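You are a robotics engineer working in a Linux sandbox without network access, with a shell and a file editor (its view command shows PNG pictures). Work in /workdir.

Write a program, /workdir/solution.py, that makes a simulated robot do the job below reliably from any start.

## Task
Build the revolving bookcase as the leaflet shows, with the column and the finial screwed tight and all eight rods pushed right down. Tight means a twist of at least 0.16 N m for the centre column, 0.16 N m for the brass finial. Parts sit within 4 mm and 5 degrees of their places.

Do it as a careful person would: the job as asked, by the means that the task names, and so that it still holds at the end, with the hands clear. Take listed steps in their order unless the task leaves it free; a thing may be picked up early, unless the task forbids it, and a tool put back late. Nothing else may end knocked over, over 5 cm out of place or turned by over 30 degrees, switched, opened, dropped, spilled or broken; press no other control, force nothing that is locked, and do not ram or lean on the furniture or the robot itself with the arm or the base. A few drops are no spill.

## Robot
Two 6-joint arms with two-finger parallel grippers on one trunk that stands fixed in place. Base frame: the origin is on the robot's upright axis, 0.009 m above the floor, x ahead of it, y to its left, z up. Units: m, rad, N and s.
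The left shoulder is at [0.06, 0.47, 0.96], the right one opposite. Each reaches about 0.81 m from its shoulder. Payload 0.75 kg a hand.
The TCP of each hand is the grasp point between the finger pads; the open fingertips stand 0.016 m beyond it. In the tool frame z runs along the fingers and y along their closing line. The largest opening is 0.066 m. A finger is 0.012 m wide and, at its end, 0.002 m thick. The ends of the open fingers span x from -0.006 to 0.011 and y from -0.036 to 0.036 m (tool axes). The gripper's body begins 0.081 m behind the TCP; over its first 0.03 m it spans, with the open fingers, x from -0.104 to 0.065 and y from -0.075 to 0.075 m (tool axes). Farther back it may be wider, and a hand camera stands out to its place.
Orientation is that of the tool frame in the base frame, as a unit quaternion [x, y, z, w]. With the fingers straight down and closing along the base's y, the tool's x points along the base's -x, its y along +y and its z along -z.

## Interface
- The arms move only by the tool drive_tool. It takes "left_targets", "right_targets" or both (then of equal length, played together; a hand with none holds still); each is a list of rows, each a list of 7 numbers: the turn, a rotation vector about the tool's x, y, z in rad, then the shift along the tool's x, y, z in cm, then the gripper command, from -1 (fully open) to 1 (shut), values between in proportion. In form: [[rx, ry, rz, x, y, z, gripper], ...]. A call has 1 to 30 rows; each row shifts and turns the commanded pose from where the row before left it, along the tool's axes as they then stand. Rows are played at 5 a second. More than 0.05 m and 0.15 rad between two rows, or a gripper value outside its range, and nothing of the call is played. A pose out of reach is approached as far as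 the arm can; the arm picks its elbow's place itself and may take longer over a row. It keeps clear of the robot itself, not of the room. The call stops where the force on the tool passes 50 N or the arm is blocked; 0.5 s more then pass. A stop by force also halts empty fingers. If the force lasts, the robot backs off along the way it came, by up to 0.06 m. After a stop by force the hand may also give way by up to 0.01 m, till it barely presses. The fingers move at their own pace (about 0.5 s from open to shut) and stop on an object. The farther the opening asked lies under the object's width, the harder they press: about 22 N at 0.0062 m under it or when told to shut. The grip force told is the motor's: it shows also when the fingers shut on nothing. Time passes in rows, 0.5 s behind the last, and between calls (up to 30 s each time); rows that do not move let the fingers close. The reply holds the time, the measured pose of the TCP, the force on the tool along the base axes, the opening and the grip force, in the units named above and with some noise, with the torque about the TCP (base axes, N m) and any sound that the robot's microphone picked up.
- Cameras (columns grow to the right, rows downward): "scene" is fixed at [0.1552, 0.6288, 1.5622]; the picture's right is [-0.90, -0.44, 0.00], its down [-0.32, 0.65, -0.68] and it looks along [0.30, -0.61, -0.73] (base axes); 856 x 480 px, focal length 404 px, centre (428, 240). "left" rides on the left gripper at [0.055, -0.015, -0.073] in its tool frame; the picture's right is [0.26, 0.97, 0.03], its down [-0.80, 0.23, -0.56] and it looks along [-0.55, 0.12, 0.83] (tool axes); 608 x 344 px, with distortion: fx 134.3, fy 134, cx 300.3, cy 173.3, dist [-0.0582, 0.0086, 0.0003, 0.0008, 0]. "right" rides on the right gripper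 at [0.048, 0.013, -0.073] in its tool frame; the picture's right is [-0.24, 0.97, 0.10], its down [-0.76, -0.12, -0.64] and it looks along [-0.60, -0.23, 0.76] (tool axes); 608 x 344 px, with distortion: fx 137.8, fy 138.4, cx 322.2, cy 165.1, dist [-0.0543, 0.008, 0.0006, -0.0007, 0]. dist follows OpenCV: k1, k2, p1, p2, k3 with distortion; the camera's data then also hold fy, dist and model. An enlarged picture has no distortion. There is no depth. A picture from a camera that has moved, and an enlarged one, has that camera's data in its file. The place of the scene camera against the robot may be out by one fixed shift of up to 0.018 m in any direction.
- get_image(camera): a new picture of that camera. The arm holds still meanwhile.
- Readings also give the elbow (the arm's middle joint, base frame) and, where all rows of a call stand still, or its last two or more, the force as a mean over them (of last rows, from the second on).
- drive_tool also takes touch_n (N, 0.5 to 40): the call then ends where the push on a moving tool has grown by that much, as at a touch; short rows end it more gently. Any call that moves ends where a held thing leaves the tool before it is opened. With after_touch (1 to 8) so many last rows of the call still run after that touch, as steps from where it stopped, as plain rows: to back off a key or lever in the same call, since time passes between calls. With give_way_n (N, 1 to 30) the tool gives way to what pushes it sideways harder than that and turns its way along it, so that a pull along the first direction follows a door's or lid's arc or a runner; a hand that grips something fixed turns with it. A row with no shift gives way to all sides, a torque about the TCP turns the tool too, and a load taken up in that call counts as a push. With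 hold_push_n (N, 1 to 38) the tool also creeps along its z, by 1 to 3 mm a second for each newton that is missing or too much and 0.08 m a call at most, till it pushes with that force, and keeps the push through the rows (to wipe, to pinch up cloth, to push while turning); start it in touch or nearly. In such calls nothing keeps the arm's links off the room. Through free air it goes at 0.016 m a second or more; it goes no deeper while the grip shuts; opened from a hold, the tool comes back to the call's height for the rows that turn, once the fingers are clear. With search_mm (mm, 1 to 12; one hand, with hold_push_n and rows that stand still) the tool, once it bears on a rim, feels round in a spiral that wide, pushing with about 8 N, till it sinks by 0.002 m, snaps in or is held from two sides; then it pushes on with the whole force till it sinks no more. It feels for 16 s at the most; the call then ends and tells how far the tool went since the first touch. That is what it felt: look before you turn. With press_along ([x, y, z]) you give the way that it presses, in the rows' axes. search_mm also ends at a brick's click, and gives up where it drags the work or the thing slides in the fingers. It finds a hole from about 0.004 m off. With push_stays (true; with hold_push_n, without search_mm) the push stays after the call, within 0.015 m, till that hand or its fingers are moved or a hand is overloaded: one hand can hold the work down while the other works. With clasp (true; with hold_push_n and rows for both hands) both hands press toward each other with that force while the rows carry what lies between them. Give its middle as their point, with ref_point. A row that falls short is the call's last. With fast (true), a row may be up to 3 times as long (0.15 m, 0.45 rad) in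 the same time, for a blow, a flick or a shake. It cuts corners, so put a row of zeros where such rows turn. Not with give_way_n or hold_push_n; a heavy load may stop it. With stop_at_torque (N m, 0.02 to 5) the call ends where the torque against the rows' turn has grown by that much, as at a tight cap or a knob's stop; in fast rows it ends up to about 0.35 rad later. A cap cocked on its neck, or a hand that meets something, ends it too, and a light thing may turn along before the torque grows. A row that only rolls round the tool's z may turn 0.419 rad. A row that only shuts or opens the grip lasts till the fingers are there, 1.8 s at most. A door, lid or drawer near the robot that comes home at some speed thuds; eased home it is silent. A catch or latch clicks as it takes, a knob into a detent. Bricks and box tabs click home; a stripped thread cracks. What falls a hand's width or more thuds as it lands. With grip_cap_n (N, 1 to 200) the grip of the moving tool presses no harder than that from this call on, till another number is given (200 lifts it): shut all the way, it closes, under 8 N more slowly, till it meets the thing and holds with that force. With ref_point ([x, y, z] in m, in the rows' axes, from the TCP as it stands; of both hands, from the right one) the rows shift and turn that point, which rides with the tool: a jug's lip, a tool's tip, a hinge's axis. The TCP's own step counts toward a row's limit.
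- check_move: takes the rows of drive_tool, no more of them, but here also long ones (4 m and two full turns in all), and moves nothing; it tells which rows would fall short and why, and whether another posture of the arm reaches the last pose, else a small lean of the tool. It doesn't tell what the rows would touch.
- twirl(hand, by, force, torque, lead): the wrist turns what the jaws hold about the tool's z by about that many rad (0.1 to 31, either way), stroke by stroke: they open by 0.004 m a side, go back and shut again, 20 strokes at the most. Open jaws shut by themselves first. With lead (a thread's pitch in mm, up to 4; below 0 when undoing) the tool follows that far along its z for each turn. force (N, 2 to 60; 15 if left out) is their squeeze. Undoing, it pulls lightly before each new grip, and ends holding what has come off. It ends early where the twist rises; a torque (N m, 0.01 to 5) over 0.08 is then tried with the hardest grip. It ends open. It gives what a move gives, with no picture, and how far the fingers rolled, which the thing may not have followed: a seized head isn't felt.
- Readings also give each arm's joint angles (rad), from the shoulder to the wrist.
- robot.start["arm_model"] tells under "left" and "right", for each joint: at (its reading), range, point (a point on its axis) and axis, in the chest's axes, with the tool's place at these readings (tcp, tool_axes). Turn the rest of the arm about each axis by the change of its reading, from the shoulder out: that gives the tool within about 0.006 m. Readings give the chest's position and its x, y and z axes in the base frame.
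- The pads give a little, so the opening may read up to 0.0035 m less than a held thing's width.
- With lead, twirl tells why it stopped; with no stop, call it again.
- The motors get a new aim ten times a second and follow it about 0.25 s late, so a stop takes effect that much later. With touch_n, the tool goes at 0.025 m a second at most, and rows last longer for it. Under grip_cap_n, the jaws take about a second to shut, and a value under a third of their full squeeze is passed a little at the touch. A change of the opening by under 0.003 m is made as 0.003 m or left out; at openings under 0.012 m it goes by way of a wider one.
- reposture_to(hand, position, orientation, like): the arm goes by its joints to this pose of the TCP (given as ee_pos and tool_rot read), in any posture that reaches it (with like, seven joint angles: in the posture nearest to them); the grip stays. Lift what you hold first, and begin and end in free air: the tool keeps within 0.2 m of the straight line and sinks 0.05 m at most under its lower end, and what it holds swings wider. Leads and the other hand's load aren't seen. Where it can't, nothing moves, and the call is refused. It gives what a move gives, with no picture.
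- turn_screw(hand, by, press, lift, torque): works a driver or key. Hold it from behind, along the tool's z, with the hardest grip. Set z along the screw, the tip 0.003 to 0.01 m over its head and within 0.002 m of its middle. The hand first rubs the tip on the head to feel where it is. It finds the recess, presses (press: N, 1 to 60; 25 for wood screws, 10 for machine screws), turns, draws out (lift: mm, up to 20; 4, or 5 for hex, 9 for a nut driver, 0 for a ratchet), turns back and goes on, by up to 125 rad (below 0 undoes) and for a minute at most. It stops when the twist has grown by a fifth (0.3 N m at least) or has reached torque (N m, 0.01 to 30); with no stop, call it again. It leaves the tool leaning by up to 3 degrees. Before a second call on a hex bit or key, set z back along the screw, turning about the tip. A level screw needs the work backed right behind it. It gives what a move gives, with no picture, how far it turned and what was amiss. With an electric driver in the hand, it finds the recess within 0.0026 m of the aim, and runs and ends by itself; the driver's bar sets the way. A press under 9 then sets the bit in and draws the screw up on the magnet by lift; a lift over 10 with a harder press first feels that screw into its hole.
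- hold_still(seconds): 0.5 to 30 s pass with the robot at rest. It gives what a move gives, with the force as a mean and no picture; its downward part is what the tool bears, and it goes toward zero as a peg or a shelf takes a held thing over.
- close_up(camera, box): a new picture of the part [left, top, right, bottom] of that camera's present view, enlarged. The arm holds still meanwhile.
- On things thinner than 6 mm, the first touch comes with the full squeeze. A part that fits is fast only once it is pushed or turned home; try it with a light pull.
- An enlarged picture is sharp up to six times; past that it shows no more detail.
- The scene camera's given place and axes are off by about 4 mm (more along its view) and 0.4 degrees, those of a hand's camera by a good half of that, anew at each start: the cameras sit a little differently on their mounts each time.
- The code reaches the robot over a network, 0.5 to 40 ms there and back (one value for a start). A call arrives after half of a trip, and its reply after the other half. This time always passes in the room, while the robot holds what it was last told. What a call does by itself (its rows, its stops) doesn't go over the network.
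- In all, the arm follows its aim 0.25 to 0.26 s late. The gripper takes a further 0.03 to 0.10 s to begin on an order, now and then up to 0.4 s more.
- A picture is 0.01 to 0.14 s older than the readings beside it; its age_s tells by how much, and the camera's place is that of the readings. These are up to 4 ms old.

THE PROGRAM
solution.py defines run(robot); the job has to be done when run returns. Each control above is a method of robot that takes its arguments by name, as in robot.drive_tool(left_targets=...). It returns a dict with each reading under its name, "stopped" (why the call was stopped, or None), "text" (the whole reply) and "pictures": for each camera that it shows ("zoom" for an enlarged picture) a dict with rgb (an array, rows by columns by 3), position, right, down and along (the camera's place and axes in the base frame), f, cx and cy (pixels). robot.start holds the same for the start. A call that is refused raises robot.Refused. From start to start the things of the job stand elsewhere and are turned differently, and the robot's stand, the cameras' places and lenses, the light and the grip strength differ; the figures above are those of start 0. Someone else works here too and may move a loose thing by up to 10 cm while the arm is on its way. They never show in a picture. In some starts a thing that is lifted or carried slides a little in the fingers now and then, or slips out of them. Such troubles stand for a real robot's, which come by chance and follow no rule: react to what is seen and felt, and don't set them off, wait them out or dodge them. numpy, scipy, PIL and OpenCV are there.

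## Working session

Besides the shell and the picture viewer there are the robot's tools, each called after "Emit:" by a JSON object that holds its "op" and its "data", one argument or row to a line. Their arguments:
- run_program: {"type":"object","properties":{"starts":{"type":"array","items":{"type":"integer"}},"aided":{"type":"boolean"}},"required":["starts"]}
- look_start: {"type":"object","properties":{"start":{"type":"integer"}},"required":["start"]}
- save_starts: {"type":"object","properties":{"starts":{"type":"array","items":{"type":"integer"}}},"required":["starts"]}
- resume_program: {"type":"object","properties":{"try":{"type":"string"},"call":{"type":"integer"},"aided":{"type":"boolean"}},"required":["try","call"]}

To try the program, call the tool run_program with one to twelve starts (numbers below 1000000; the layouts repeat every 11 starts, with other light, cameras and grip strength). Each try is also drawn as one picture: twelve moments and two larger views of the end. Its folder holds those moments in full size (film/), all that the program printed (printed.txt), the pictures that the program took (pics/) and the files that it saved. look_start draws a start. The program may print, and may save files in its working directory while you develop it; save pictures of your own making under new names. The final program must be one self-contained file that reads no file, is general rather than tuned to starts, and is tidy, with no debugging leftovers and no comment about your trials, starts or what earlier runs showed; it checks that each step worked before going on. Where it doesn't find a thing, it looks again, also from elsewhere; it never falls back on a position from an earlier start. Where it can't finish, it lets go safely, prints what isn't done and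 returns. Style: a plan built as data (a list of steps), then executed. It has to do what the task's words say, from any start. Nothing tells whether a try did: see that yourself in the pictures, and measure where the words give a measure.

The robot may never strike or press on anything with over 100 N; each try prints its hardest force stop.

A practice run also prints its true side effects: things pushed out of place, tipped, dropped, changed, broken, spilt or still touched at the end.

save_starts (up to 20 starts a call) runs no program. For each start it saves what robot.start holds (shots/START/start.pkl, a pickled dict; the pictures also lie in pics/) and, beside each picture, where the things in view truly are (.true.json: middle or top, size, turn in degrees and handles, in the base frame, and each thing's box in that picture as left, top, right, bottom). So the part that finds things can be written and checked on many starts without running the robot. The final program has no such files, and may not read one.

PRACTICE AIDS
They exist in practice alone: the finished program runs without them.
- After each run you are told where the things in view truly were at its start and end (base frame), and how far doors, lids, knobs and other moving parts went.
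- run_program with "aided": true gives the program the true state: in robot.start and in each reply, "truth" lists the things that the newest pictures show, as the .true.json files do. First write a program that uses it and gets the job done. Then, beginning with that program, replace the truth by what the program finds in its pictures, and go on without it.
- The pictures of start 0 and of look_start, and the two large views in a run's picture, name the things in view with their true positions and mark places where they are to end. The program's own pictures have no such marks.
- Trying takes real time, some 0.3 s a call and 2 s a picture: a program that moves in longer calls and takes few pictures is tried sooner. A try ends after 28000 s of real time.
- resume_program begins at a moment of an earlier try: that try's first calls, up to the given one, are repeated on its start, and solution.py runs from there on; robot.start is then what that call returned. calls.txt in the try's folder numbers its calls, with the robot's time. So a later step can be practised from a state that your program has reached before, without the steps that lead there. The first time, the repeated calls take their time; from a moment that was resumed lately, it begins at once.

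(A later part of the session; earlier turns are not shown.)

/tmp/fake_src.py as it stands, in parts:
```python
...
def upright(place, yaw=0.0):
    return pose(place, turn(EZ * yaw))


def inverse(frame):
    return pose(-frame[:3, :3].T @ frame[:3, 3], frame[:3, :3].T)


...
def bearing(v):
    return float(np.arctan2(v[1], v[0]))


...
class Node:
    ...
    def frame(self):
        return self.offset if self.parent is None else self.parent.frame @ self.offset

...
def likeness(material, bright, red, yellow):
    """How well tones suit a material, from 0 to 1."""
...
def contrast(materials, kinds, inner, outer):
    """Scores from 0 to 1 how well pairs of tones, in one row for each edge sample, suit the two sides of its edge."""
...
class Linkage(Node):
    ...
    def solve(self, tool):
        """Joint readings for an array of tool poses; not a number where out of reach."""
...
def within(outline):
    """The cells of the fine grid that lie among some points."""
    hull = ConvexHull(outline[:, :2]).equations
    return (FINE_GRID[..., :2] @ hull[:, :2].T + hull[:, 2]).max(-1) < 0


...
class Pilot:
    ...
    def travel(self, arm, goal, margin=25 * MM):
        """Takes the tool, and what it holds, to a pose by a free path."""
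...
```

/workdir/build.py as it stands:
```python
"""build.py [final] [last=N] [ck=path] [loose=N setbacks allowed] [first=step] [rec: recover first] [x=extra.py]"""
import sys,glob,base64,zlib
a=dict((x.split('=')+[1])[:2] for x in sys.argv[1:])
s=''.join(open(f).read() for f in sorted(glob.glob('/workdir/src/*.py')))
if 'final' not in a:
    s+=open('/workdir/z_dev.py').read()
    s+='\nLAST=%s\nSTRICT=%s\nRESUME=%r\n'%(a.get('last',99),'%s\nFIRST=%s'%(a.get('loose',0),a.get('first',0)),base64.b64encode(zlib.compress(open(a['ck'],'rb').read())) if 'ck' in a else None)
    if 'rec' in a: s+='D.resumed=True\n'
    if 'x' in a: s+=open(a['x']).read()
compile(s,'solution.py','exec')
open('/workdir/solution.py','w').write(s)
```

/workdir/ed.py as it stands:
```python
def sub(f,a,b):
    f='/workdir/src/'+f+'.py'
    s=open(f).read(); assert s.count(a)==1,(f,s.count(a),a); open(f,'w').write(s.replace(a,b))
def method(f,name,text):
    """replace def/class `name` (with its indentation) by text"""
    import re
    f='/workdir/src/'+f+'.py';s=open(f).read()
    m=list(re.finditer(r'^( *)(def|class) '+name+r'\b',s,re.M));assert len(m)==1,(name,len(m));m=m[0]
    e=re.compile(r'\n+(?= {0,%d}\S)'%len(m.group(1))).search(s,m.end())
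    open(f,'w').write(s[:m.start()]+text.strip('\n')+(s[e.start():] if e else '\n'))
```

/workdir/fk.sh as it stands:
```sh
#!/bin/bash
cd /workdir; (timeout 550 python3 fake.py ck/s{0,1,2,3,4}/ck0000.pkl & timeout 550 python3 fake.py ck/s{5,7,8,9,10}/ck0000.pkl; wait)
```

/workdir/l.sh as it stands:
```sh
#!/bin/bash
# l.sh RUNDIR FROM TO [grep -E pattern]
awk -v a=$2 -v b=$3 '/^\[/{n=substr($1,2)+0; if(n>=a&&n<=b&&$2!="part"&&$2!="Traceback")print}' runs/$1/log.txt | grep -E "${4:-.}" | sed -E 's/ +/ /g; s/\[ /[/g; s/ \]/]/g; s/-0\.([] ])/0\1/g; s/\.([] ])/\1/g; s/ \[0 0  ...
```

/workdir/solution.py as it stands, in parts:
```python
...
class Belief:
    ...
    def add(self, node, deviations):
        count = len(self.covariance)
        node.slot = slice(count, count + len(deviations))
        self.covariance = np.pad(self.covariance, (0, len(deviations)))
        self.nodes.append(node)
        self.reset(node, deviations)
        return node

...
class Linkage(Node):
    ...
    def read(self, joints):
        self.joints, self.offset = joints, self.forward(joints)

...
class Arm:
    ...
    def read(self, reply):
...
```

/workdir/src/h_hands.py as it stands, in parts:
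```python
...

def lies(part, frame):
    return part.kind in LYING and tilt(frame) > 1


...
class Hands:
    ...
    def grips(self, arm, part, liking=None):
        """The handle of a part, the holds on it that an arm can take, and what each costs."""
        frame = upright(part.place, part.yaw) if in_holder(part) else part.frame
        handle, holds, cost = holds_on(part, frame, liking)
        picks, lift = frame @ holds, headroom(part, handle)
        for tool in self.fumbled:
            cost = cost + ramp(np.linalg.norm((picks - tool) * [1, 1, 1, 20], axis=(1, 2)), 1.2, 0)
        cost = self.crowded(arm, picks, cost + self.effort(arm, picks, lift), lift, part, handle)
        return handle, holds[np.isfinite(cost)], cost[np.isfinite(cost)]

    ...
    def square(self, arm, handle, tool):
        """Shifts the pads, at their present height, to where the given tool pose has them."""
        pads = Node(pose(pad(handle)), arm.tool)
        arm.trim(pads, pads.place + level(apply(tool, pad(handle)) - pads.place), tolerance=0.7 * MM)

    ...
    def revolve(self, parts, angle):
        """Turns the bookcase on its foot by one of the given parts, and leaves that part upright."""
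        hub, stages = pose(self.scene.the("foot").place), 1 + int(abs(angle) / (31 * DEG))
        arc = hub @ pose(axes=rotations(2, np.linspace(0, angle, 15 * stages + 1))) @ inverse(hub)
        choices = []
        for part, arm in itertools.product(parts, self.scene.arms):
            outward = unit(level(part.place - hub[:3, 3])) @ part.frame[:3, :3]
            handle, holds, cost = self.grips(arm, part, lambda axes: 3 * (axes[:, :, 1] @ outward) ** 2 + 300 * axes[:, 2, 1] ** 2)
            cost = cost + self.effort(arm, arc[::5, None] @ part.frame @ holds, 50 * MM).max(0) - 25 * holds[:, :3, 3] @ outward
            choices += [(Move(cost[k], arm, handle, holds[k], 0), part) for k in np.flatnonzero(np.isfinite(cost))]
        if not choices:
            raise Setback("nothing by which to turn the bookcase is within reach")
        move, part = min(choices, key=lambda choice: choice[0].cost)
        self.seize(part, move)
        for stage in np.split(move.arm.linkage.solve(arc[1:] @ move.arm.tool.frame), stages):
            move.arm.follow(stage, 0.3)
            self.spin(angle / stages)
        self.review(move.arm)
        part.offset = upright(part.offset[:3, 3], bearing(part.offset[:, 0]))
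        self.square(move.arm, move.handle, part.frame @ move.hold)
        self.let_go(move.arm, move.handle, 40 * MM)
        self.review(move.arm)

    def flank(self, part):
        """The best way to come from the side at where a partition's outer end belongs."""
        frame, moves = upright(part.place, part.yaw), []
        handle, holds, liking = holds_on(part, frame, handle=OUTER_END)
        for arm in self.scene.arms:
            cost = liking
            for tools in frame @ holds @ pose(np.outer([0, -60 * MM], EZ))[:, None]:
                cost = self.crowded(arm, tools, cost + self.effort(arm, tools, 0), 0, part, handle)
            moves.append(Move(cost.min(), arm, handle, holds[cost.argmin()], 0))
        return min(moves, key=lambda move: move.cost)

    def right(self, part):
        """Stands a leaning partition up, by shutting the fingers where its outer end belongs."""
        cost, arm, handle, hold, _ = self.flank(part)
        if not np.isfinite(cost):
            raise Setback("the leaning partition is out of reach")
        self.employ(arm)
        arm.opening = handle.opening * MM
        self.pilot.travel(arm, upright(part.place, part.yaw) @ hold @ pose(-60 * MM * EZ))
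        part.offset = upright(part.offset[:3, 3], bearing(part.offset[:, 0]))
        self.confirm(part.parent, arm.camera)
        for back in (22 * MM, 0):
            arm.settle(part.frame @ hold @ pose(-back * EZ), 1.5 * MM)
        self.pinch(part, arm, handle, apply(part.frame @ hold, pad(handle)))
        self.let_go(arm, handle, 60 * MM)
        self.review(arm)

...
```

```bash
cd /workdir; ./l.sh 052_start1012 1972 2200 | grep -v "obs .* partition\|obs .* shelf\|obs .* top\|travel" | cut -c1-130 | head -120
```

```text
[1973] obs left rod .93 (.93 n61 s1.2) [-.1 .2 -.1] [-.2 0 0]
[1974] glide left [210.5 -22 998.4] miss [-.5 .8 1.7] [0 -.2 -.1] F [1.1 -6 1.2] w 33.4 
[1975] obs left rod .89 (.89 n59 s1.1) [0 0 -.1] [0 .1 0]
[1976] glide left [210.7 -22.1 967.4] miss [.3 1.3 -1.6] [.2 0 .1] F [1.4 -5.1 .7] w 33.4 
[1977] obs left rod .81 (.81 n60 s.2)
[1980] trim 3 off [-.2 -.5 .4]
[1981] jaws left 12.2 moved F [-.5 2.4 -.3]
[1986] skew 3.2
[1987] trim 1 off [-.7 0 -.4]
[1989] jaws left 34.1 moved [.3 -1.1 -1.5] F [1 -3.8 1.1]
[1990] glide left [213.9 -30.5 1002.8] miss [.3 -.4 .3] [-.1 0 -.1] F [-1.4 4.8 -1.8] w 34.1 
[1994] skew 3.2
[1998] skew 3.2
[2002] skew 3.2
[2002] revolve 0
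[2002] take rod [222.8 -34.9 776] right .42 dir [-17 -4 -98] [-.7 -.2 188.6]
[2006] obs right rod .87 (.28 n98 s1.3) (.87 n86 s2.2) [.3 -.9 -4.3] [-2.3 -1.6 0]
[2007] glide right [218.6 -27.7 995.1] miss [-.5 -.8 3.3] [.2 -.3 -.3] F [-1.1 -4.6 -1.4] w 33.9 
[2008] obs right rod .87 (.87 n92 s.7) [0 -.2 -.9] [-.1 .2 0]
[2009] glide right [219.1 -27.5 963.2] miss [.9 -.9 -.6] [.2 -.4 -.1] F [.2 .8 1.6] w 33.9 
[2010] obs right rod .93 (.93 n97 s1.1) [0 .1 -.1] [0 .1 0]
[2011] trim 1 off [.2 0 1.1]
[2012] jaws right 12.0 moved [.9 0 -.4] F [-.7 -.6 2.4]
[2017] skew 3.6
[2019] trim 2 off [.3 .2 .8]
[2021] jaws right 34.2 moved [.4 -.1 0] F [.1 -.2 .7]
[2022] glide right [224.2 -35.1 1000.5] miss [-.4 1 3.6] [.4 0 .1] F [.2 -.5 -2.3] w 34.2 
[2026] skew 4.0
[2030] skew 4.0
[2034] skew 4.0
[2034] revolve 0
[2034] take rod [235.8 -3.9 776.4] left .43 dir [-17 4 -98] [5 -1.3 187.6]
[2038] obs left rod .90 (.90 n56 s1.7) [-.2 .4 -1.6] [-.4 -.1 -.5]
[2039] glide left [227.9 2.5 997.2] miss [-.8 .1 .8] [.2 0 .1] F [1.6 -4.7 1.3] w 33.9 
[2040] obs left rod .84 (.84 n57 s.9) [0 -.1 -.2] [0 0 .1]
[2041] glide left [228 2.6 966] miss [-.2 .2 -.1] [-.1 -.1 .4] F [.2 -.6 1.3] w 33.9 
[2042] obs left rod .94 (.94 n55 s1.0) [0 -.1 -.2] [-.1 0 0]
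[2044] trim 2 off [.5 -.6 .3]
[2045] jaws left 12.5 moved [.2 -.4 0] F [-.6 .9 .5]
[2050] skew 3.3
[2053] trim 3 off [-.1 0 1]
[2055] jaws left 34.4 moved [0 0 -.8] F [.2 .1 -.7]
[2056] glide left [230.3 -4.5 1003] miss [-.6 -.2 .5] [-.1 .1 -.2] F [-.1 -.4 -2] w 34.4 
[2060] skew 2.7
[2064] skew 2.6
[2068] skew 2.6
[2068] revolve 0
[2068] take rod [302.1 133.7 775.5] left .43 dir [-17 0 -98] [-.7 0 188.6]
[2070] obs left rod .88 (.88 n92 s.6) [.1 .4 -.2] [.1 -.1 0]
[2071] glide left [308.5 135.2 998.8] miss [.6 .9 2.1] [-.1 -.2 -.1] F [.7 0 1.5] w 34.4 
[2072] obs left rod .91 (.91 n93 s.9) [0 0 -.3]
[2073] glide left [308.5 135.2 967.5] miss [.2 .7 .1] [-.2 0 -.1] F [.3 -.4 1.5] w 34.4 
[2074] obs left rod .90 (.90 n97 s1.3) [-.1 -.1 .1]
[2075] trim 1 off [-.1 -.3 1]
[2076] jaws left 12.3 moved [-.7 -.4 -1.5] F [-.3 .8 1.4]
[2081] skew 2.4
[2083] trim 2 off [.8 .2 1.1]
[2085] jaws left 34.2 moved [-.5 -.5 .6] F [.8 -.4 .5]
[2086] glide left [303.2 132.8 1004.4] miss [1.1 -.4 1.6] [-.3 -.2 .4] F [.1 -.1 -2.1] w 34.2 
[2090] skew 1.9
[2090] SETBACK the top board does not come square with the shelf check_all <- act
[2092] jaws left 34.2 moved [-.3 .4 -.1] F [-.7 .6 -.8]
[2093] glide left [301.1 132.7 1052.7] miss [.5 .3 -.6] [-.2 0 -.4] F [.5 -.2 -1.9] w 34.2 
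[2097] skew 1.9
[2101] skew 1.8
[2101] STEP 23 everything in its place t 3020 cpu 13
[2102] gauged partition [44.7 25.9 6.9] tilt .1
[2110] gauged partition [-25.8 44.6 8.1] tilt .3
[2116] gauged partition [-44.7 -25.2 6.3] tilt .1
[2119] gauged partition [26.1 -44 7.5] tilt .4
[2120] obs right rod .88 (.88 n82 s.2) [-.1 0 -.7]
[2121] obs scene rod .73 (.73 n82 s1.3) (.75 n82 s.7) [-.2 .6 1.1] [-1.1 -.3 0]
[2121] gauged rod [56.1 -98.6 8.4] tilt 1.2
[2122] obs left rod .97 (.97 n83 s.6) [.3 .1 1.4] [-.1 -.5 0]
[2123] obs scene rod .91 (.91 n40 s.6) [-.1 .1 -.3] [-.3 -.1 0]
[2123] gauged rod [-57 98.6 9.4] tilt 1.2
[2124] obs left rod .93 (.93 n70 s.6) [.4 -.1 0] [.1 .7 0]
[2125] obs scene rod .81 (.81 n38 s.8) [0 0 2.3]
[2126] obs right rod hidden (.00 n0 s.0)
[2128] obs left rod .89 (.89 n44 s1.1) [-.1 0 -2.3] [-.7 .2 0]
[2128] gauged rod [-98.4 -56.3 9] tilt 1.0
[2129] obs right rod .88 (.88 n72 s1.5) [.2 .2 -5.1] [-.1 1.1 0]
[2130] obs scene rod .92 (.92 n156 s.7) [0 -.3 -.7] [.8 -.2 0]
[2130] gauged rod [97.3 98.3 -1.8] tilt 2.0
[2131] obs left rod .89 (.89 n49 s.5) [-.1 .1 0] [.4 -.7 0]
[2132] obs scene rod .85 (.85 n37 s.3) [0 .1 .9]
[2132] gauged rod [-98.2 -97.8 9.3] tilt 1.7
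[2133] obs right rod .94 (.94 n109 s.6) [0 .1 -.4] [.1 .8 0]
[2134] obs scene rod .90 (.90 n175 s.7) [0 .3 .4] [-.3 .1 0]
[2134] gauged rod [97.6 56.9 8.9] tilt 1.2
[2135] obs right rod .83 (.83 n82 s1.1) [0 .1 -4.4] [-.2 -.5 0]
[2136] obs scene rod .86 (.86 n163 s.9) [-.3 .5 .1] [-.5 -.2 0]
[2136] gauged rod [98.1 -97.9 -.2] tilt .9
[2137] obs left rod .54 (.61 n35 s2.0) (.80 n31 s2.7)
[2138] obs scene rod .85 (.85 n36 s.6) [-.2 .1 .9] [-.5 -.7 0]
[2139] obs right rod hidden (.00 n0 s.0)
[2141] obs left rod .96 (.96 n99 s.4) [0 -.1 -1] [-.3 .1 0]
[2141] gauged rod [-97.7 97.5 9.7] tilt 1.7
[2145] skew 1.9
[2149] skew 1.9
[2149] revolve 0
[2149] take rod [260.1 138.2 775.3] left .37 dir [-17 -4 -98] [-.7 -.2 188.6]
[2151] obs left rod .93 (.93 n112 s1.0) [0 -.1 -.1] [0 .1 0]
[2152] glide left [264.9 141.3 998.7] miss [-.2 .8 2] [-.2 -.1 0] F [0 -.6 1.8] w 33.9 
[2153] obs left rod .96 (.96 n112 s.8) [0 0 -.3]
[2154] glide left [265 141.2 967.4] miss [.3 .2 .9] [-.1 -.1 0] F [.2 -.3 1.2] w 33.9 
[2155] obs left rod .94 (.94 n113 s1.1) [-.1 0 .2]
[2156] trim 1 off [-.4 -.3 -.3]
[2157] jaws left 12.3 moved [-.3 -.3 -.5] F [-.4 .5 1.4]
[2162] skew 1.7
[2165] trim 3 off [.4 .4 -.4]
[2167] jaws left 34.2 moved [.1 -.3 .1] F [1.1 -1.1 .2]
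[2168] glide left [261 138.1 1002.5] miss [.1 -1.5 -1] [.2 .2 -.1] F [.2 -.3 -1.8] w 34.2 
[2172] skew 1.2
[2176] skew 1.2
[2180] skew 1.4
[2183] STATE size .9737 table 731.4 site [341.9 32 731.5]
[2183] END t 3100 cpu 17
```

```bash
cd /workdir && cat > /tmp/e2.py <<'E'
from ed import *
sub('h_hands','''        part.offset = upright(part.offset[:3, 3], bearing(part.offset[:, 0]))
        self.square(move.arm, move.handle, part.frame @ move.hold)
''','''        self.square(move.arm, move.handle, part.frame @ move.hold)
''')
sub('h_hands','''        for stage in np.split(move.arm.linkage.solve(arc[1:] @ move.arm.tool.frame), stages):
''','''        hold = inverse(part.frame) @ move.arm.tool.frame
        part.offset = stood_up(part.offset)
        for stage in np.split(move.arm.linkage.solve(arc[1:] @ part.frame @ hold), stages):
''')
sub('h_hands','''        part.offset = upright(part.offset[:3, 3], bearing(part.offset[:, 0]))
''','''        part.offset = stood_up(part.offset)
''')
sub('h_hands','frame = upright(part.place, part.yaw) if in_holder','frame = stood_up(part.frame) if in_holder')
sub('h_hands','frame, moves = upright(part.place, part.yaw), []','frame, moves = stood_up(part.frame), []')
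sub('h_hands','self.pilot.travel(arm, upright(part.place, part.yaw) @ hold','self.pilot.travel(arm, stood_up(part.frame) @ hold')
sub('h_hands','''def lies(part, frame):''','''def stood_up(frame):
    return upright(frame[:3, 3], bearing(frame[:, 0]))


def lies(part, frame):''')
E
PYTHONPATH=/workdir python3 /tmp/e2.py && grep -n "def yaw" -A3 src/*.py; python3 build.py ck=runs/051_start1012/ck1927.pkl loose=30
```

```text
src/b_tree.py:35:    def yaw(self):
src/b_tree.py-36-        return bearing(self.frame[:3, 0])
src/b_tree.py-37-
src/b_tree.py-38-    def motions(self, point):
```

Emit:
{"op": "resume_program", "data": {
  "try": "051_start1012",
  "call": 1927
}}

```text
start 1012: the program ran to its end; ended at 2972 s after 89 calls; force stops 0; side effects: none; picture: runs/053_start1012/film.png
truly, at the start (base frame, m): bookcase foot middle [0.53, -0.109, 0.774], turned 161.0 degrees; bearing ring middle [0.274, -0.015, 0.735], turned -139.0 degrees; grooved shelf middle [0.351, 0.274, 0.75], turned -85.0 degrees; partition middle [0.539, 0.309, 0.815], turned -80.0 degrees; partition middle [0.585, 0.318, 0.815], turned -80.0 degrees; partition middle [0.563, 0.175, 0.815], turned -80.0 degrees; partition middle [0.609, 0.183, 0.815], turned -80.0 degrees; top board middle [0.333, -0.352, 0.744], turned -92.0 degrees; gallery rod middle [0.514, -0.269, 0.828], turned -77.0 degrees; gallery rod middle [0.558, -0.259, 0.828], turned -77.0 degrees; gallery rod middle [0.525, -0.316, 0.828], turned -77.0 degrees; gallery rod middle [0.569, -0.306, 0.828], turned -77.0 degrees; gallery rod middle [0.537, -0.364, 0.828], turned -77.0 degrees; gallery rod middle [0.58, -0.354, 0.828], turned -77.0 degrees; gallery rod middle [0.548, -0.412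, 0.828], turned -77.0 degrees; gallery rod middle [0.591, -0.401, 0.828], turned -77.0 degrees
truly, at the end (base frame, m): grooved shelf middle [0.343, 0.034, 0.785], turned 160.0 degrees; partition middle [0.294, 0.025, 0.852], turned -20.0 degrees; partition middle [0.352, -0.015, 0.852], turned 69.0 degrees; top board middle [0.343, 0.034, 0.945], turned 160.0 degrees; gallery rod middle [0.466, 0.091, 0.866], turned -166.0 degrees; gallery rod middle [0.221, -0.023, 0.866], turned 6.0 degrees; gallery rod middle [0.363, -0.075, 0.866], turned 83.0 degrees; gallery rod middle [0.286, 0.156, 0.866], turned -76.0 degrees; gallery rod middle [0.401, -0.089, 0.866], turned 160.0 degrees; gallery rod middle [0.323, 0.142, 0.866], turned -81.0 degrees; gallery rod middle [0.452, 0.054, 0.866], turned -159.0 degrees; gallery rod middle [0.234, 0.014, 0.866], turned 26.0 degrees; brass finial middle [0.343, 0.034, 0.975], turned -70.0 degrees
The bookcase is built.
```

```bash
cd /workdir; ./l.sh 053_start1012 1960 2200 "skew|revolve|trim|jaws" | tr '\n' '|'; python3 build.py ck=runs/051_start1028/ck0762.pkl loose=30 last=13; sed -n '761,763p' runs/051_start1028/calls.txt
```

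```text
[1980] skew 3.5|[1984] skew 3.4|[1984] revolve 0|[1991] trim 1 off [-.4 -.1 .3]|[1992] jaws left 12.2 moved [-.1 -.1 -.4] F [0 1.2 1]|[1997] skew .0|[1998] trim 1 off [-.5 -.4 .1]|[2000] jaws left 34.1 moved [-.7 -.5 .2] F [.2 -1.3 .5]|[2005] skew -.8|[2009] skew -.8|[2013] skew -.8|761 1226.8 s close_up
762 1226.9 s close_up
763 1234.3 s drive_tool
```

Emit:
{"op": "resume_program", "data": {
  "try": "051_start1028",
  "call": 762
}}

```text
start 1028: the program ran to its end; ended at 1852 s after 541 calls; force stops 0; side effects: none; picture: runs/054_start1028/film.png
truly, at the start (base frame, m): bookcase foot middle [0.541, -0.154, 0.789], turned -99.0 degrees; bearing ring middle [0.383, -0.139, 0.751], turned -19.0 degrees; grooved shelf middle [0.367, 0.204, 0.766], turned -79.0 degrees; partition middle [0.597, 0.195, 0.83], turned -109.0 degrees; partition middle [0.641, 0.18, 0.83], turned -109.0 degrees; partition middle [0.553, 0.068, 0.83], turned -109.0 degrees; partition middle [0.597, 0.053, 0.83], turned -109.0 degrees; top board middle [0.391, -0.406, 0.76], turned -84.0 degrees; gallery rod middle [0.558, -0.291, 0.843], turned -96.0 degrees; gallery rod middle [0.602, -0.296, 0.843], turned -96.0 degrees; gallery rod middle [0.556, -0.338, 0.843], turned -96.0 degrees; gallery rod middle [0.597, -0.345, 0.843], turned -96.0 degrees; gallery rod middle [0.551, -0.389, 0.843], turned -96.0 degrees; gallery rod middle [0.592, -0.392, 0.843], turned -96.0 degrees; gallery rod middle [0.546, -0.434, 0.843], turned -96.0 degrees; gallery rod middle [0.588, -0.438, 0.843], turned -96.0 degrees
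truly, at the end (base frame, m): bookcase foot middle [0.348, 0.029, 0.789], turned -106.0 degrees; bearing ring middle [0.347, 0.028, 0.776], turned 36.0 degrees; grooved shelf middle [0.348, 0.029, 0.8], turned -49.0 degrees; partition middle [0.395, 0.012, 0.866], turned 131.0 degrees; partition middle [0.301, 0.045, 0.866], turned -49.0 degrees; partition middle [0.331, -0.018, 0.866], turned 41.0 degrees; partition middle [0.364, 0.075, 0.866], turned -139.0 degrees; top board middle [0.391, -0.406, 0.76], turned -84.0 degrees; gallery rod middle [0.558, -0.291, 0.843], turned -96.0 degrees; gallery rod middle [0.602, -0.296, 0.843], turned -96.0 degrees; gallery rod middle [0.556, -0.338, 0.843], turned -96.0 degrees; gallery rod middle [0.597, -0.345, 0.843], turned -96.0 degrees; gallery rod middle [0.551, -0.389, 0.843], turned -96.0 degrees; gallery rod middle [0.592, -0.392, 0.843], turned -96.0 degrees; gallery rod middle [0.546, -0.434, 0.843], turned -96.0 degrees; gallery rod middle [0.588, -0.438, 0.843], turned -96.0 degrees
partition 4 in its groove: the partition is not where it was
partition 4 in its groove: the partition does not go down
The bookcase is built.
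```

```bash
cd /workdir; ./l.sh 054_start1028 784 812 | cut -c1-130;  ./l.sh 054_start1028 812 1400 "STEP|SETB|take|release|shortfall|search|revolve|obs .* rack" | cut -c1-130; grep "part rack" runs/054_start1028/log.txt
```

```text
[785] travel left [641.4 188.3 935.7] miss [-.3 .9 3.3] q [-14 59 26 -44 78 -87] cpu .0
[786] obs left partition .74 (.15 n58 s.7) (.74 n101 s3.3) [6.4 -1.4 -.1] [0 0 2.2]
[787] glide left [647.5 186.9 920.7] miss [2.8 .6 4.1] [-.3 -.9 .7] F [2.2 -.1 -.5] w 31.6 
[788] obs left partition .86 (.86 n52 s1.7) [-.3 0 0]
[789] glide left [647.1 186.9 889.7] miss [1.8 -1.2 4] [-.3 -.6 -.1] F [4.5 -1.3 -.4] w 31.6 
[790] glide left [647.1 186.9 889.7] miss [.7 -.1 2.3] [.1 -.2 .1] F [-5.3 1.2 -.5] w 31.6 
[791] obs left partition .82 (.39 n52 s3.9) (.82 n53 s1.3) [-3.4 1.1 -.1] [0 0 -.1]
[797] trim 6 off [.6 .2 .2]
[798] jaws left 7.4 moved [.1 -1.5 2.6] F [6.7 -1.1 1.2]
[799] glide left [627.6 190.6 938.3] miss [2.2 1.1 3.2] [.1 -.4 -.1] F [7.5 -1.6 -1.1] w 6.6 
[800] obs left partition .54 (.59 n69 s2.8) (.67 n65 s2.3)
[801] obs scene partition .90 (.90 n165 s3.7) [4 2.3 1.8] [-.4 -2.1 3.6]
[802] obs right partition .86 (.86 n67 s2.6) [-.3 .4 .2] [0 -.1 0]
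[804] travel left [335.5 114.8 954.7] miss [.5 -1.9 -.3] q [-35 13 102 -47 61 -75] cpu .1
[805] obs left shelf .84 (.84 n135 s1.1) [-.1 .3 0] [0 0 .1]
[806] obs scene shelf .67 (.67 n671 s.8) (.67 n672 s.5) [.1 0 0]
[807] obs right shelf .83 (.83 n187 s.8)
[808] obs left partition .55 (.55 n66 s1.3) (.56 n66 s.4) [.6 -.8 -.1] [-.3 -.2 .1]
[809] obs scene partition .76 (.76 n104 s1.8) [1.2 1 -.1] [.4 -.4 -.2]
[810] obs right partition .78 (.78 n19 s.4) [-.1 -.1 0] [-.1 .1 0]
[811] glide left [335.2 114.7 946.8] miss [-.5 .2 -1] [0 0 -.1] F [-3 1.7 -.9] w 6.6 
[812] glide left [344.2 84.9 938.8] miss [0 1.3 -2.3] [0 -.2 -.1] F [-2.4 2.1 -.7] w 6.6 
[828] shortfall -1.6
[828] release at [.2 1.3 -1] tilt 2.2
[840] STEP 11 partition 4 in its groove t 1341 cpu 5
[840] revolve 90
[840] take partition [340.7 78.9 786] left .74 dir [0 0 -100] [18.2 0 142.4]
[859] take partition [603 48.8 748.5] left 4.13 dir [-74 -26 -62] [32.8 3.4 135.1]
[864] SETBACK the partition is not where it was confirm <- seize <- take <- fetch <- fetch_for <- place_partition <- slot_partitio
[872] obs scene rack .09 (.09 n345 s1.2) (.20 n399 s2.9)
[873] obs left rack .07 (.07 n73 s.0) (.06 n71 s1.3)
[874] obs right rack .16 (.16 n122 s1.1) (.20 n201 s2.8)
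[882] search rack ('.91', array([622.4, 115 , 743]), 83, 0, .961)
[882] obs left rack .45 (.45 n157 s.5)
[883] STEP 11 partition 4 in its groove t 1416 cpu 9
[883] take partition [635.4 45.8 747.8] left 4.46 dir [-74 -26 -62] [28.9 3.4 139.7]
[928] shortfall 7.7
[952] shortfall 5.4
[974] shortfall 5.9
[992] shortfall 5.4
[1009] shortfall 6.1
[1030] shortfall 6.0
[1049] shortfall 5.1
[1066] shortfall 6.3
[1082] shortfall 4.3
[1106] shortfall 6.3
[1130] shortfall 6.8
[1153] shortfall 3.4
[1155] SETBACK the partition does not go down lower <- place_partition <- slot_partition <- act
[1161] STEP 11 partition 4 in its groove t 1691 cpu 21
[1190] shortfall 5.3
[1213] shortfall 5.0
[1231] shortfall 6.0
[1250] shortfall -2.3
[1250] release at [.6 2.7 -2] tilt .5
[1260] STEP 12 partitions upright t 1781 cpu 25
[1265] revolve -20
[1265] take partition [341.8 -22.5 784.2] right .62 dir [-17 0 -98] [20.6 0 142.8]
[1303]   part rack [629.2 117.9 742.8] yaw 83.1 tilt 0.0 on - [651.3 122.1  -0. ]
```

```bash
cd /workdir && ./l.sh 054_start1028 895 1010 | cut -c1-130 | grep -v "obs .* shelf"; ./l.sh 054_start1028 1232 1262 | cut -c1-130 | grep -v "obs .* shelf"
```

```text
[895] jaws left 7.0 moved [1.1 -.2 4] F [-6.3 2.4 .3]
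[896] glide left [622.7 104.7 941.9] miss [2.4 -1.9 4.5] [-.1 -.2 .4] F [7.2 -2.9 -1] w 6.6 
[897] obs left partition .89 (.89 n66 s2.2) [4.7 .4 .9] [-.1 -1.6 3.9]
[898] obs scene partition .99 (.99 n284 s1.7) [-.1 1.6 -.2] [.7 .1 .2]
[899] obs right partition .93 (.93 n123 s1.2) [-.1 -.3 .2] [-.2 0 0]
[901] travel left [346.9 135.6 960.1] miss [1.8 -.3 -3.9] q [-28 15 103 -57 68 116] cpu .1
[905] obs left partition .92 (.92 n78 s1.1) [.5 -.2 .1] [-.1 -.2 0]
[906] obs scene partition .86 (.86 n126 s1.7) [.3 .7 -.4] [.5 -.2 -.1]
[907] obs right partition .74 (.74 n22 s.5) (.67 n22 s.4) [-.1 -.2 .1]
[908] glide left [347.2 136 952] miss [-2.2 .3 -.5] [-.1 .4 -.1] F [-2.5 1.2 -.6] w 6.6 
[909] glide left [355.8 106.2 944] miss [-1.9 -.2 .4] [-.4 .3 -.2] F [-2.8 1.9 -.4] w 6.6 
[913] obs left partition .90 (.90 n78 s1.1) [.5 .2 .1] [.1 -.2 0]
[914] obs scene partition .87 (.87 n99 s.9) [.1 .2 -.2] [.2 -.1 0]
[915] obs right partition hidden (.29 n16 s.7) (.50 n13 s.3)
[920] trim 5 off [3.1 -1.4 8.6]
[924] sink False {'swinging': True} miss [-1.2 2.8 -9.7] push -1 [0, 0, 1, 4] F [-.9 2.3 4.1]
[926] obs left partition .89 (.89 n78 s.5) [.1 -.1 .1] [-.1 0 0]
[927] obs scene partition .88 (.88 n84 s.7) [0 -.1 -.1] [0 0 -.1]
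[928] obs right partition hidden (.00 n0 s.0)
[928] shortfall 7.7
[929] glide left [356 106.4 943] miss [1.1 1.1 4] [-.1 -.1 .2] F [3.3 -1.9 -1.8] w 6.6 
[930] glide left [356 106.4 943] miss [.7 -.2 -.4] [.1 0 .4] F [3.1 -2.1 -1.7] w 6.6 
[934] obs left partition .89 (.89 n78 s.6) [.1 -.1 .1]
[935] obs scene partition .84 (.84 n97 s1.1) [.2 .2 -.2] [.2 -.1 0]
[936] obs right partition hidden (.31 n16 s.2) (.37 n17 s.5)
[942] trim 6 off [1.9 -1.4 7.6]
[948] sink False {'swinging': True} miss [1.6 .1 -7.5] push 0 [0, 0, 2, 3, 5, 7] F [.2 2.6 7.5]
[950] obs left partition .87 (.87 n78 s.6) [.1 -.2 0] [-.1 0 .1]
[951] obs scene partition .91 (.91 n85 s.6) [.1 .3 -.1] [.1 -.1 0]
[952] obs right partition hidden (.00 n0 s.0)
[952] shortfall 5.4
[953] glide left [356.1 106.1 940.7] miss [.8 1.3 -.7] [.1 -.4 .2] F [3.6 -1.6 -1.8] w 6.6 
[957] obs left partition .89 (.89 n78 s.6) [.2 0 .1] [0 -.1 .1]
[958] obs scene partition .84 (.84 n96 s.6) [0 0 -.1] [.1 0 0]
[959] obs right partition hidden (.30 n14 s.3) (.00 n0 s1.4)
[966] trim 7 off [2.8 -1.8 8.5]
[970] sink False {'swinging': True} miss [-.4 .9 -8.1] push -2 [-1, 0, 0, 4] F [-1.1 3.2 3.7]
[972] obs left partition .87 (.87 n77 s.3) [0 -.1 0] [-.1 0 0]
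[973] obs scene partition .84 (.84 n86 s.8) [.2 .3 -.2] [.2 -.1 0]
[974] obs right partition hidden (.00 n0 s.0)
[974] shortfall 5.9
[977] glide left [355.7 106.9 941.3] miss [-.4 .2 -1.1] [-.1 .2 -.1] F [2.9 -1.8 -1.4] w 6.6 
[981] obs left partition .88 (.88 n77 s.5) [.1 .2 .1] [.1 0 0]
[982] obs scene partition .82 (.82 n97 s.6) [0 -.1 0]
[983] obs right partition hidden (.21 n15 s.2) (.00 n0 s1.0)
[984] trim 1 off [2.3 -1 6.7]
[988] sink False {'swinging': True} miss [-.7 .1 -7.3] push -0 [0, 0, 2, 5] F [-.6 3.7 5.2]
[990] obs left partition .86 (.86 n75 s.6) [-.2 .2 0] [.1 .1 0]
[991] obs scene partition .86 (.86 n84 s.6) [-.1 -.3 0] [-.1 0 0]
[992] obs right partition hidden (.00 n0 s.0)
[992] shortfall 5.4
[993] glide left [354.4 106.1 940.7] miss [.6 -.6 .8] [-.2 0 .3] F [3.2 -2.1 -1.7] w 6.6 
[997] obs left partition .88 (.88 n77 s.5) [.1 0 .1] [0 -.1 0]
[998] obs scene partition .85 (.85 n96 s.7) [0 -.1 -.1]
[999] obs right partition hidden (.00 n0 s.0)
[1001] trim 2 off [2.5 -1.5 7.6]
[1005] sink False {'swinging': True} miss [.8 2.7 -8] push -2 [0, 0, 1, 4] F [0 1.2 3.7]
[1007] obs left partition .88 (.88 n77 s.4) [.1 .1 .1]
[1008] obs scene partition .86 (.86 n88 s.3) [0 -.1 0]
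[1009] obs right partition hidden (.00 n0 s.0)
[1009] shortfall 6.1
[1010] glide left [356 105.7 941.2] miss [.1 .1 .1] [0 -.2 .1] F [3.3 -1.3 -1.9] w 6.6 
[1234] glide left [359 105.2 941.2] miss [-1.3 .3 2] [-.3 .1 -.2] F [.3 -.6 -2.8] w 6.6 
[1238] obs left partition .86 (.86 n77 s.3) [-.1 -.1 0] [-.1 0 0]
[1239] obs scene partition .88 (.88 n92 s.8) [0 0 -.2] [.1 0 0]
[1240] obs right partition hidden (.00 n0 s.0)
[1241] trim 1 off [1.8 -.8 4.7]
[1246] sink True {'swinging': True} miss [.4 -2.7 .4] push -3 [0, 1, 0, 0, 2] F [-.9 .7 2.2]
[1248] obs left partition .87 (.87 n72 s1.6) [.9 .2 0] [.1 -.3 .2]
[1249] obs scene partition .80 (.80 n73 s.4) [-.1 -.3 .1] [-.1 0 0]
[1250] obs right partition hidden (.00 n0 s.0)
[1250] shortfall -2.3
[1250] release at [.6 2.7 -2] tilt .5
[1254] trim 4 off [.9 .4 1.1]
[1256] jaws left 32.0 moved [-.5 -1.8 1.1] F [2.5 -.8 .1]
[1257] glide left [379.7 137.3 964.3] miss [2.9 2.3 .5] [.3 0 .1] F [.3 -.4 -2] w 32.0 
[1260] obs left partition .98 (.98 n161 s.6) [.8 1.5 -.6]
[1260] gauged partition [-25 46.5 -33.3] tilt .2
[1260] STEP 12 partitions upright t 1781 cpu 25
[1261] obs left partition .98 (.98 n161 s.6) [.2 .2 -.8] [-.1 .1 -.1]
[1261] gauged partition [44.7 25.6 7.2] tilt .1
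[1262] obs right partition .86 (.86 n107 s1.2) [.2 -.1 -1.1] [.1 .2 -.2]
[1262] gauged partition [-44.7 -25.8 6.2] tilt .1
```

```bash
cd /workdir && cp -r src bak/src_055 && python3 build.py final && awk 'length>140' solution.py | wc -l; wc -l solution.py; grep -n "#" solution.py | grep -v "# -----"; grep -n "print(\|open(\|import \|truth\|start[0-9]" solution.py; head -30 solution.py; python3 - <<'E'
import ast,re
s=open('/workdir/solution.py').read();t=ast.parse(s)
names=set()
for n in ast.walk(t):
    if isinstance(n,(ast.FunctionDef,ast.ClassDef)): names.add(n.name)
for n in t.body:
    if isinstance(n,ast.Assign):
        for x in ast.walk(n.targets[0]):
            if isinstance(x,ast.Name): names.add(x.id)
    if isinstance(n,(ast.Import,ast.ImportFrom)): names|={a.asname or a.name for a in n.names}
print('unused',[n for n in names if len(re.findall(r'\b%s\b'%n,s))<2])
for f in ast.walk(t):
    if isinstance(f,ast.FunctionDef):
        st={x.id for x in ast.walk(f) if isinstance(x,ast.Name) and isinstance(x.ctx,ast.Store)}|{a.arg for a in f.args.args}
        ld={x.id for x in ast.walk(f) if isinstance(x,ast.Name) and isinstance(x.ctx,ast.Load)}
        u=st-ld-{'_','self'}
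        if u: print(f.name,u)
E
```

```text
0
2539 solution.py
786:        # How thick a rod looks depends on what it mirrors, so its swell must not count toward its distance.
1536:TIGHT, AMPLE = 0.2, 0.075  # N m: the twist asked for plus the wrist's friction, and the excess over it to be gathered
1789:        # Too little shows of the foot or the column to tell from it that the whole bookcase has slid.
2:import contextlib
3:import copy
4:import itertools
5:from collections import namedtuple
7:import cv2
8:import numpy as np
9:from scipy.spatial import ConvexHull
10:from scipy.spatial.transform import Rotation
2512:                print(f"{step.title}: {trouble}")
2539:    print("Not done: " + "; ".join(step.title for step in undone) if undone else "The bookcase is built.")
"""Builds the revolving bookcase with two soft arms, guided by fitting part models to pictures."""
import contextlib
import copy
import itertools
from collections import namedtuple

import cv2
import numpy as np
from scipy.spatial import ConvexHull
from scipy.spatial.transform import Rotation

MM = 0.001
DEG = np.pi / 180
EX, EY, EZ = np.eye(3)


# ---------------------------------------------------------------- geometry

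def norm(v):
    return float(np.linalg.norm(v))


def unit(v):
    v = np.asarray(v, float)
    return v / np.maximum(np.linalg.norm(v, axis=-1, keepdims=True), 1e-12)


def turn(vector):
    return cv2.Rodrigues(np.asarray(vector, float))[0]

unused ['__len__']
likeness {'bright'}
```

```bash
cd /workdir && grep -n "def likeness" -A22 src/c_vision.py; timeout 500 ./fk.sh 2>&1 | tail -15
```

```text
18:def likeness(material, bright, red, yellow):
19-    """How well tones suit a material, from 0 to 1."""
20-    if material == RED:
21-        return ramp(red, 0.1, 0.24) * ramp(red - 0.8 * yellow, -0.06, 0.08)
22-    if material == OAK:
23-        return ramp(red + yellow, 0.2, 0.42) * ramp(red - yellow, 0.3, 0.12)
24-    if material == BRASS:
25-        return ramp(yellow, 0.22, 0.5) * ramp(yellow - red, 0.08, 0.3)
26-    if material == POLISHED:
27-        return ramp(red + yellow, 0.1, 0.35)
28-    if material == PINE:
29-        return ramp(red + yellow, 0.15, 0.32) * ramp(red - yellow, 0.12, 0.0)
30-    if material == IRON:
31-        return ramp(red, 0.12, 0.04) * ramp(yellow, 0.35, 0.2)
32-    return ramp(np.abs(red) + np.abs(yellow), 0.6, 0.3) if material == STEEL else 0.8
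33-
34-
35-def contrast(materials, kinds, inner, outer):
36-    """Scores from 0 to 1 how well pairs of tones, in one row for each edge sample, suit the two sides of its edge."""
37-    score = np.zeros(inner.shape[1:], np.float32)
38-    for material in np.unique(materials):
39-        rows = materials == material
40-        within, beyond = inner[:, rows], outer[:, rows]
ck/s0/ck0000.pkl ok 752 cpu 52 [338.8  32.  735.8]
ck/s1/ck0000.pkl ok 754 cpu 43 [352.7  48.  738.8]
ck/s2/ck0000.pkl ok 781 cpu 37 [339.2  32.  737.5]
ck/s3/ck0000.pkl ok 749 cpu 49 [335.8  28.  737.1]
ck/s4/ck0000.pkl ok 710 cpu 45 [338.5  32.  736.8]
ck/s5/ck0000.pkl ok 809 cpu 40 [340.5  32.  736.5]
ck/s7/ck0000.pkl ok 738 cpu 48 [351.3  44.  738.1]
ck/s8/ck0000.pkl ok 749 cpu 51 [346.4  36.  736.6]
ck/s9/ck0000.pkl ok 762 cpu 48 [341.9  32.  738.3]
ck/s10/ck0000.pkl ok 770 cpu 56 [340.1  32.  737.1]
```

```bash
cd /workdir && grep -n "likeness(" src/*.py; cat fk.sh; cmp <(cat src/*.py) solution.py && echo same
```

```text
src/c_vision.py:18:def likeness(material, bright, red, yellow):
src/c_vision.py:48:            outline = np.hypot(0.2 * shade, tint) * (1 - 0.7 * likeness(material, *beyond))
src/c_vision.py:50:        score[rows] = likeness(material, *within) * strength ** 2 / (strength ** 2 + 0.13 ** 2)
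#!/bin/bash
cd /workdir; (timeout 550 python3 fake.py ck/s{0,1,2,3,4}/ck0000.pkl & timeout 550 python3 fake.py ck/s{5,7,8,9,10}/ck0000.pkl; wait)
same
```

```bash
cd /workdir && cat > /tmp/e3.py <<'E'
from ed import *
sub('c_vision','def likeness(material, bright, red, yellow):\n    """How well tones suit','def likeness(material, red, yellow):\n    """How well tints suit')
sub('c_vision','likeness(material, *beyond)','likeness(material, *beyond[1:])')
sub('c_vision','likeness(material, *within)','likeness(material, *within[1:])')
E
PYTHONPATH=/workdir python3 /tmp/e3.py && python3 build.py final && python3 - <<'E'
import numpy as np,solution as S,glob
old={};exec(''.join(open(f).read() for f in sorted(glob.glob('/workdir/bak/src_051/*.py'))),old)
r=np.random.default_rng(0);m=r.integers(0,8,50);k=r.integers(0,4,50);a=r.random((3,50,9));b=r.random((3,50,9))
print(np.abs(S.contrast(m,k,a,b)-old['contrast'](m,k,a,b)).max())
E
rm -rf bak/src_055; cp -r src bak/src_055
```

```text
Traceback (most recent call last):
  File "<stdin>", line 4, in <module>
  File "/workdir/solution.py", line 592, in contrast
    strength = np.choose(kinds[rows], [outline, np.hypot(0.35 * shade, tint), np.hypot(0.8 * shade, tint), 0.4 * np.maximum(shade, 0)])
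    return _wrapfunc(a, 'choose', choices, out=out, mode=mode)
    return bound(*args, **kwds)
ValueError: shape mismatch: objects cannot be broadcast to a single shape.  Mismatch is between arg 0 with shape (12, 9) and arg 4 with shape (12,).
```

```bash
cd /workdir; sed -n 35,52p src/c_vision.py; grep -n "contrast(" src/*.py; python3 build.py final; python3 - <<'E'
import numpy as np,solution as S,glob
old={};exec(''.join(open(f).read() for f in sorted(glob.glob('/workdir/bak/src_051/*.py'))),old)
r=np.random.default_rng(0);m=r.integers(0,8,50);k=r.integers(0,4,(50,1));a=r.random((3,50,9));b=r.random((3,50,9))
print(np.abs(S.contrast(m,k,a,b)-old['contrast'](m,k,a,b)).max())
E
diff -r bak/src_051 src
```

```text
def contrast(materials, kinds, inner, outer):
    """Scores from 0 to 1 how well pairs of tones, in one row for each edge sample, suit the two sides of its edge."""
    score = np.zeros(inner.shape[1:], np.float32)
    for material in np.unique(materials):
        rows = materials == material
        within, beyond = inner[:, rows], outer[:, rows]
        shade, redder, yellower = within - beyond
        tint = np.hypot(redder, 0.7 * yellower)
        if material == IRON:
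            outline = 0.6 * np.maximum(-shade, 0.4 * shade) + 1.5 * tint
        elif material in (STEEL, POLISHED, GLARE):
            outline = np.hypot(0.6 * shade, tint)
        else:
            outline = np.hypot(0.2 * shade, tint) * (1 - 0.7 * likeness(material, *beyond[1:]))
        strength = np.choose(kinds[rows], [outline, np.hypot(0.35 * shade, tint), np.hypot(0.8 * shade, tint), 0.4 * np.maximum(shade, 0)])
        score[rows] = likeness(material, *within[1:]) * strength ** 2 / (strength ** 2 + 0.13 ** 2)
    return score

src/c_vision.py:35:def contrast(materials, kinds, inner, outer):
src/c_vision.py:170:        score = contrast(self.material, self.kind[:, None], tone[..., 1:-5], tone[..., 5:-1])
src/c_vision.py:285:            score = contrast(np.where(some.material == POLISHED, BRASS, some.material), kinds, inner, outer)
0.0
diff -r bak/src_051/c_vision.py src/c_vision.py
18,19c18,19
< def likeness(material, bright, red, yellow):
<     """How well tones suit a material, from 0 to 1."""
---
> def likeness(material, red, yellow):
>     """How well tints suit a material, from 0 to 1."""
48c48
<             outline = np.hypot(0.2 * shade, tint) * (1 - 0.7 * likeness(material, *beyond))
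---
>             outline = np.hypot(0.2 * shade, tint) * (1 - 0.7 * likeness(material, *beyond[1:]))
50c50
<         score[rows] = likeness(material, *within) * strength ** 2 / (strength ** 2 + 0.13 ** 2)
---
>         score[rows] = likeness(material, *within[1:]) * strength ** 2 / (strength ** 2 + 0.13 ** 2)
diff -r bak/src_051/h_hands.py src/h_hands.py
41a42,45
> def stood_up(frame):
>     return upright(frame[:3, 3], bearing(frame[:, 0]))
> 
> 
117c121
<         frame = upright(part.place, part.yaw) if in_holder(part) else part.frame
---
>         frame = stood_up(part.frame) if in_holder(part) else part.frame
239a244
>         """Seizes a part and lifts it so that its lower end rises straight up, though the squeeze may swing it."""
248d252
<         arm.settle(self.pilot.above(arm, lift), 4 * MM)
250a255
>         arm.settle(shifted(self.pilot.above(arm, lift), level(centred[:3, 3] - part.place)), 4 * MM)
473c478
<         """Turns the bookcase on its foot by one of the given parts."""
---
>         """Turns the bookcase on its foot by one of the given parts, and leaves that part upright."""
486c491,493
<         for stage in np.split(move.arm.linkage.solve(arc[1:] @ move.arm.tool.frame), stages):
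---
>         hold = inverse(part.frame) @ move.arm.tool.frame
>         part.offset = stood_up(part.offset)
>         for stage in np.split(move.arm.linkage.solve(arc[1:] @ part.frame @ hold), stages):
496c503
<         frame, moves = upright(part.place, part.yaw), []
---
>         frame, moves = stood_up(part.frame), []
512,513c519,520
<         self.pilot.travel(arm, upright(part.place, part.yaw) @ hold @ pose(-60 * MM * EZ))
<         part.offset = upright(part.offset[:3, 3], bearing(part.offset[:, 0]))
---
>         self.pilot.travel(arm, stood_up(part.frame) @ hold @ pose(-60 * MM * EZ))
>         part.offset = stood_up(part.offset)
diff -r bak/src_051/i_job.py src/i_job.py
382,384c382,386
<         for arm in self.scene.arms:
<             self.hands.review(arm)
<         if abs(self.skew) > 1.2 * DEG:
---
>         for count in range(4):
>             for arm in self.scene.arms:
>                 self.hands.review(arm)
>             if abs(self.skew) < (1.2 + 0.2 * count) * DEG:
>                 return
385a388
>         raise Setback("the top board does not come square with the shelf")
```

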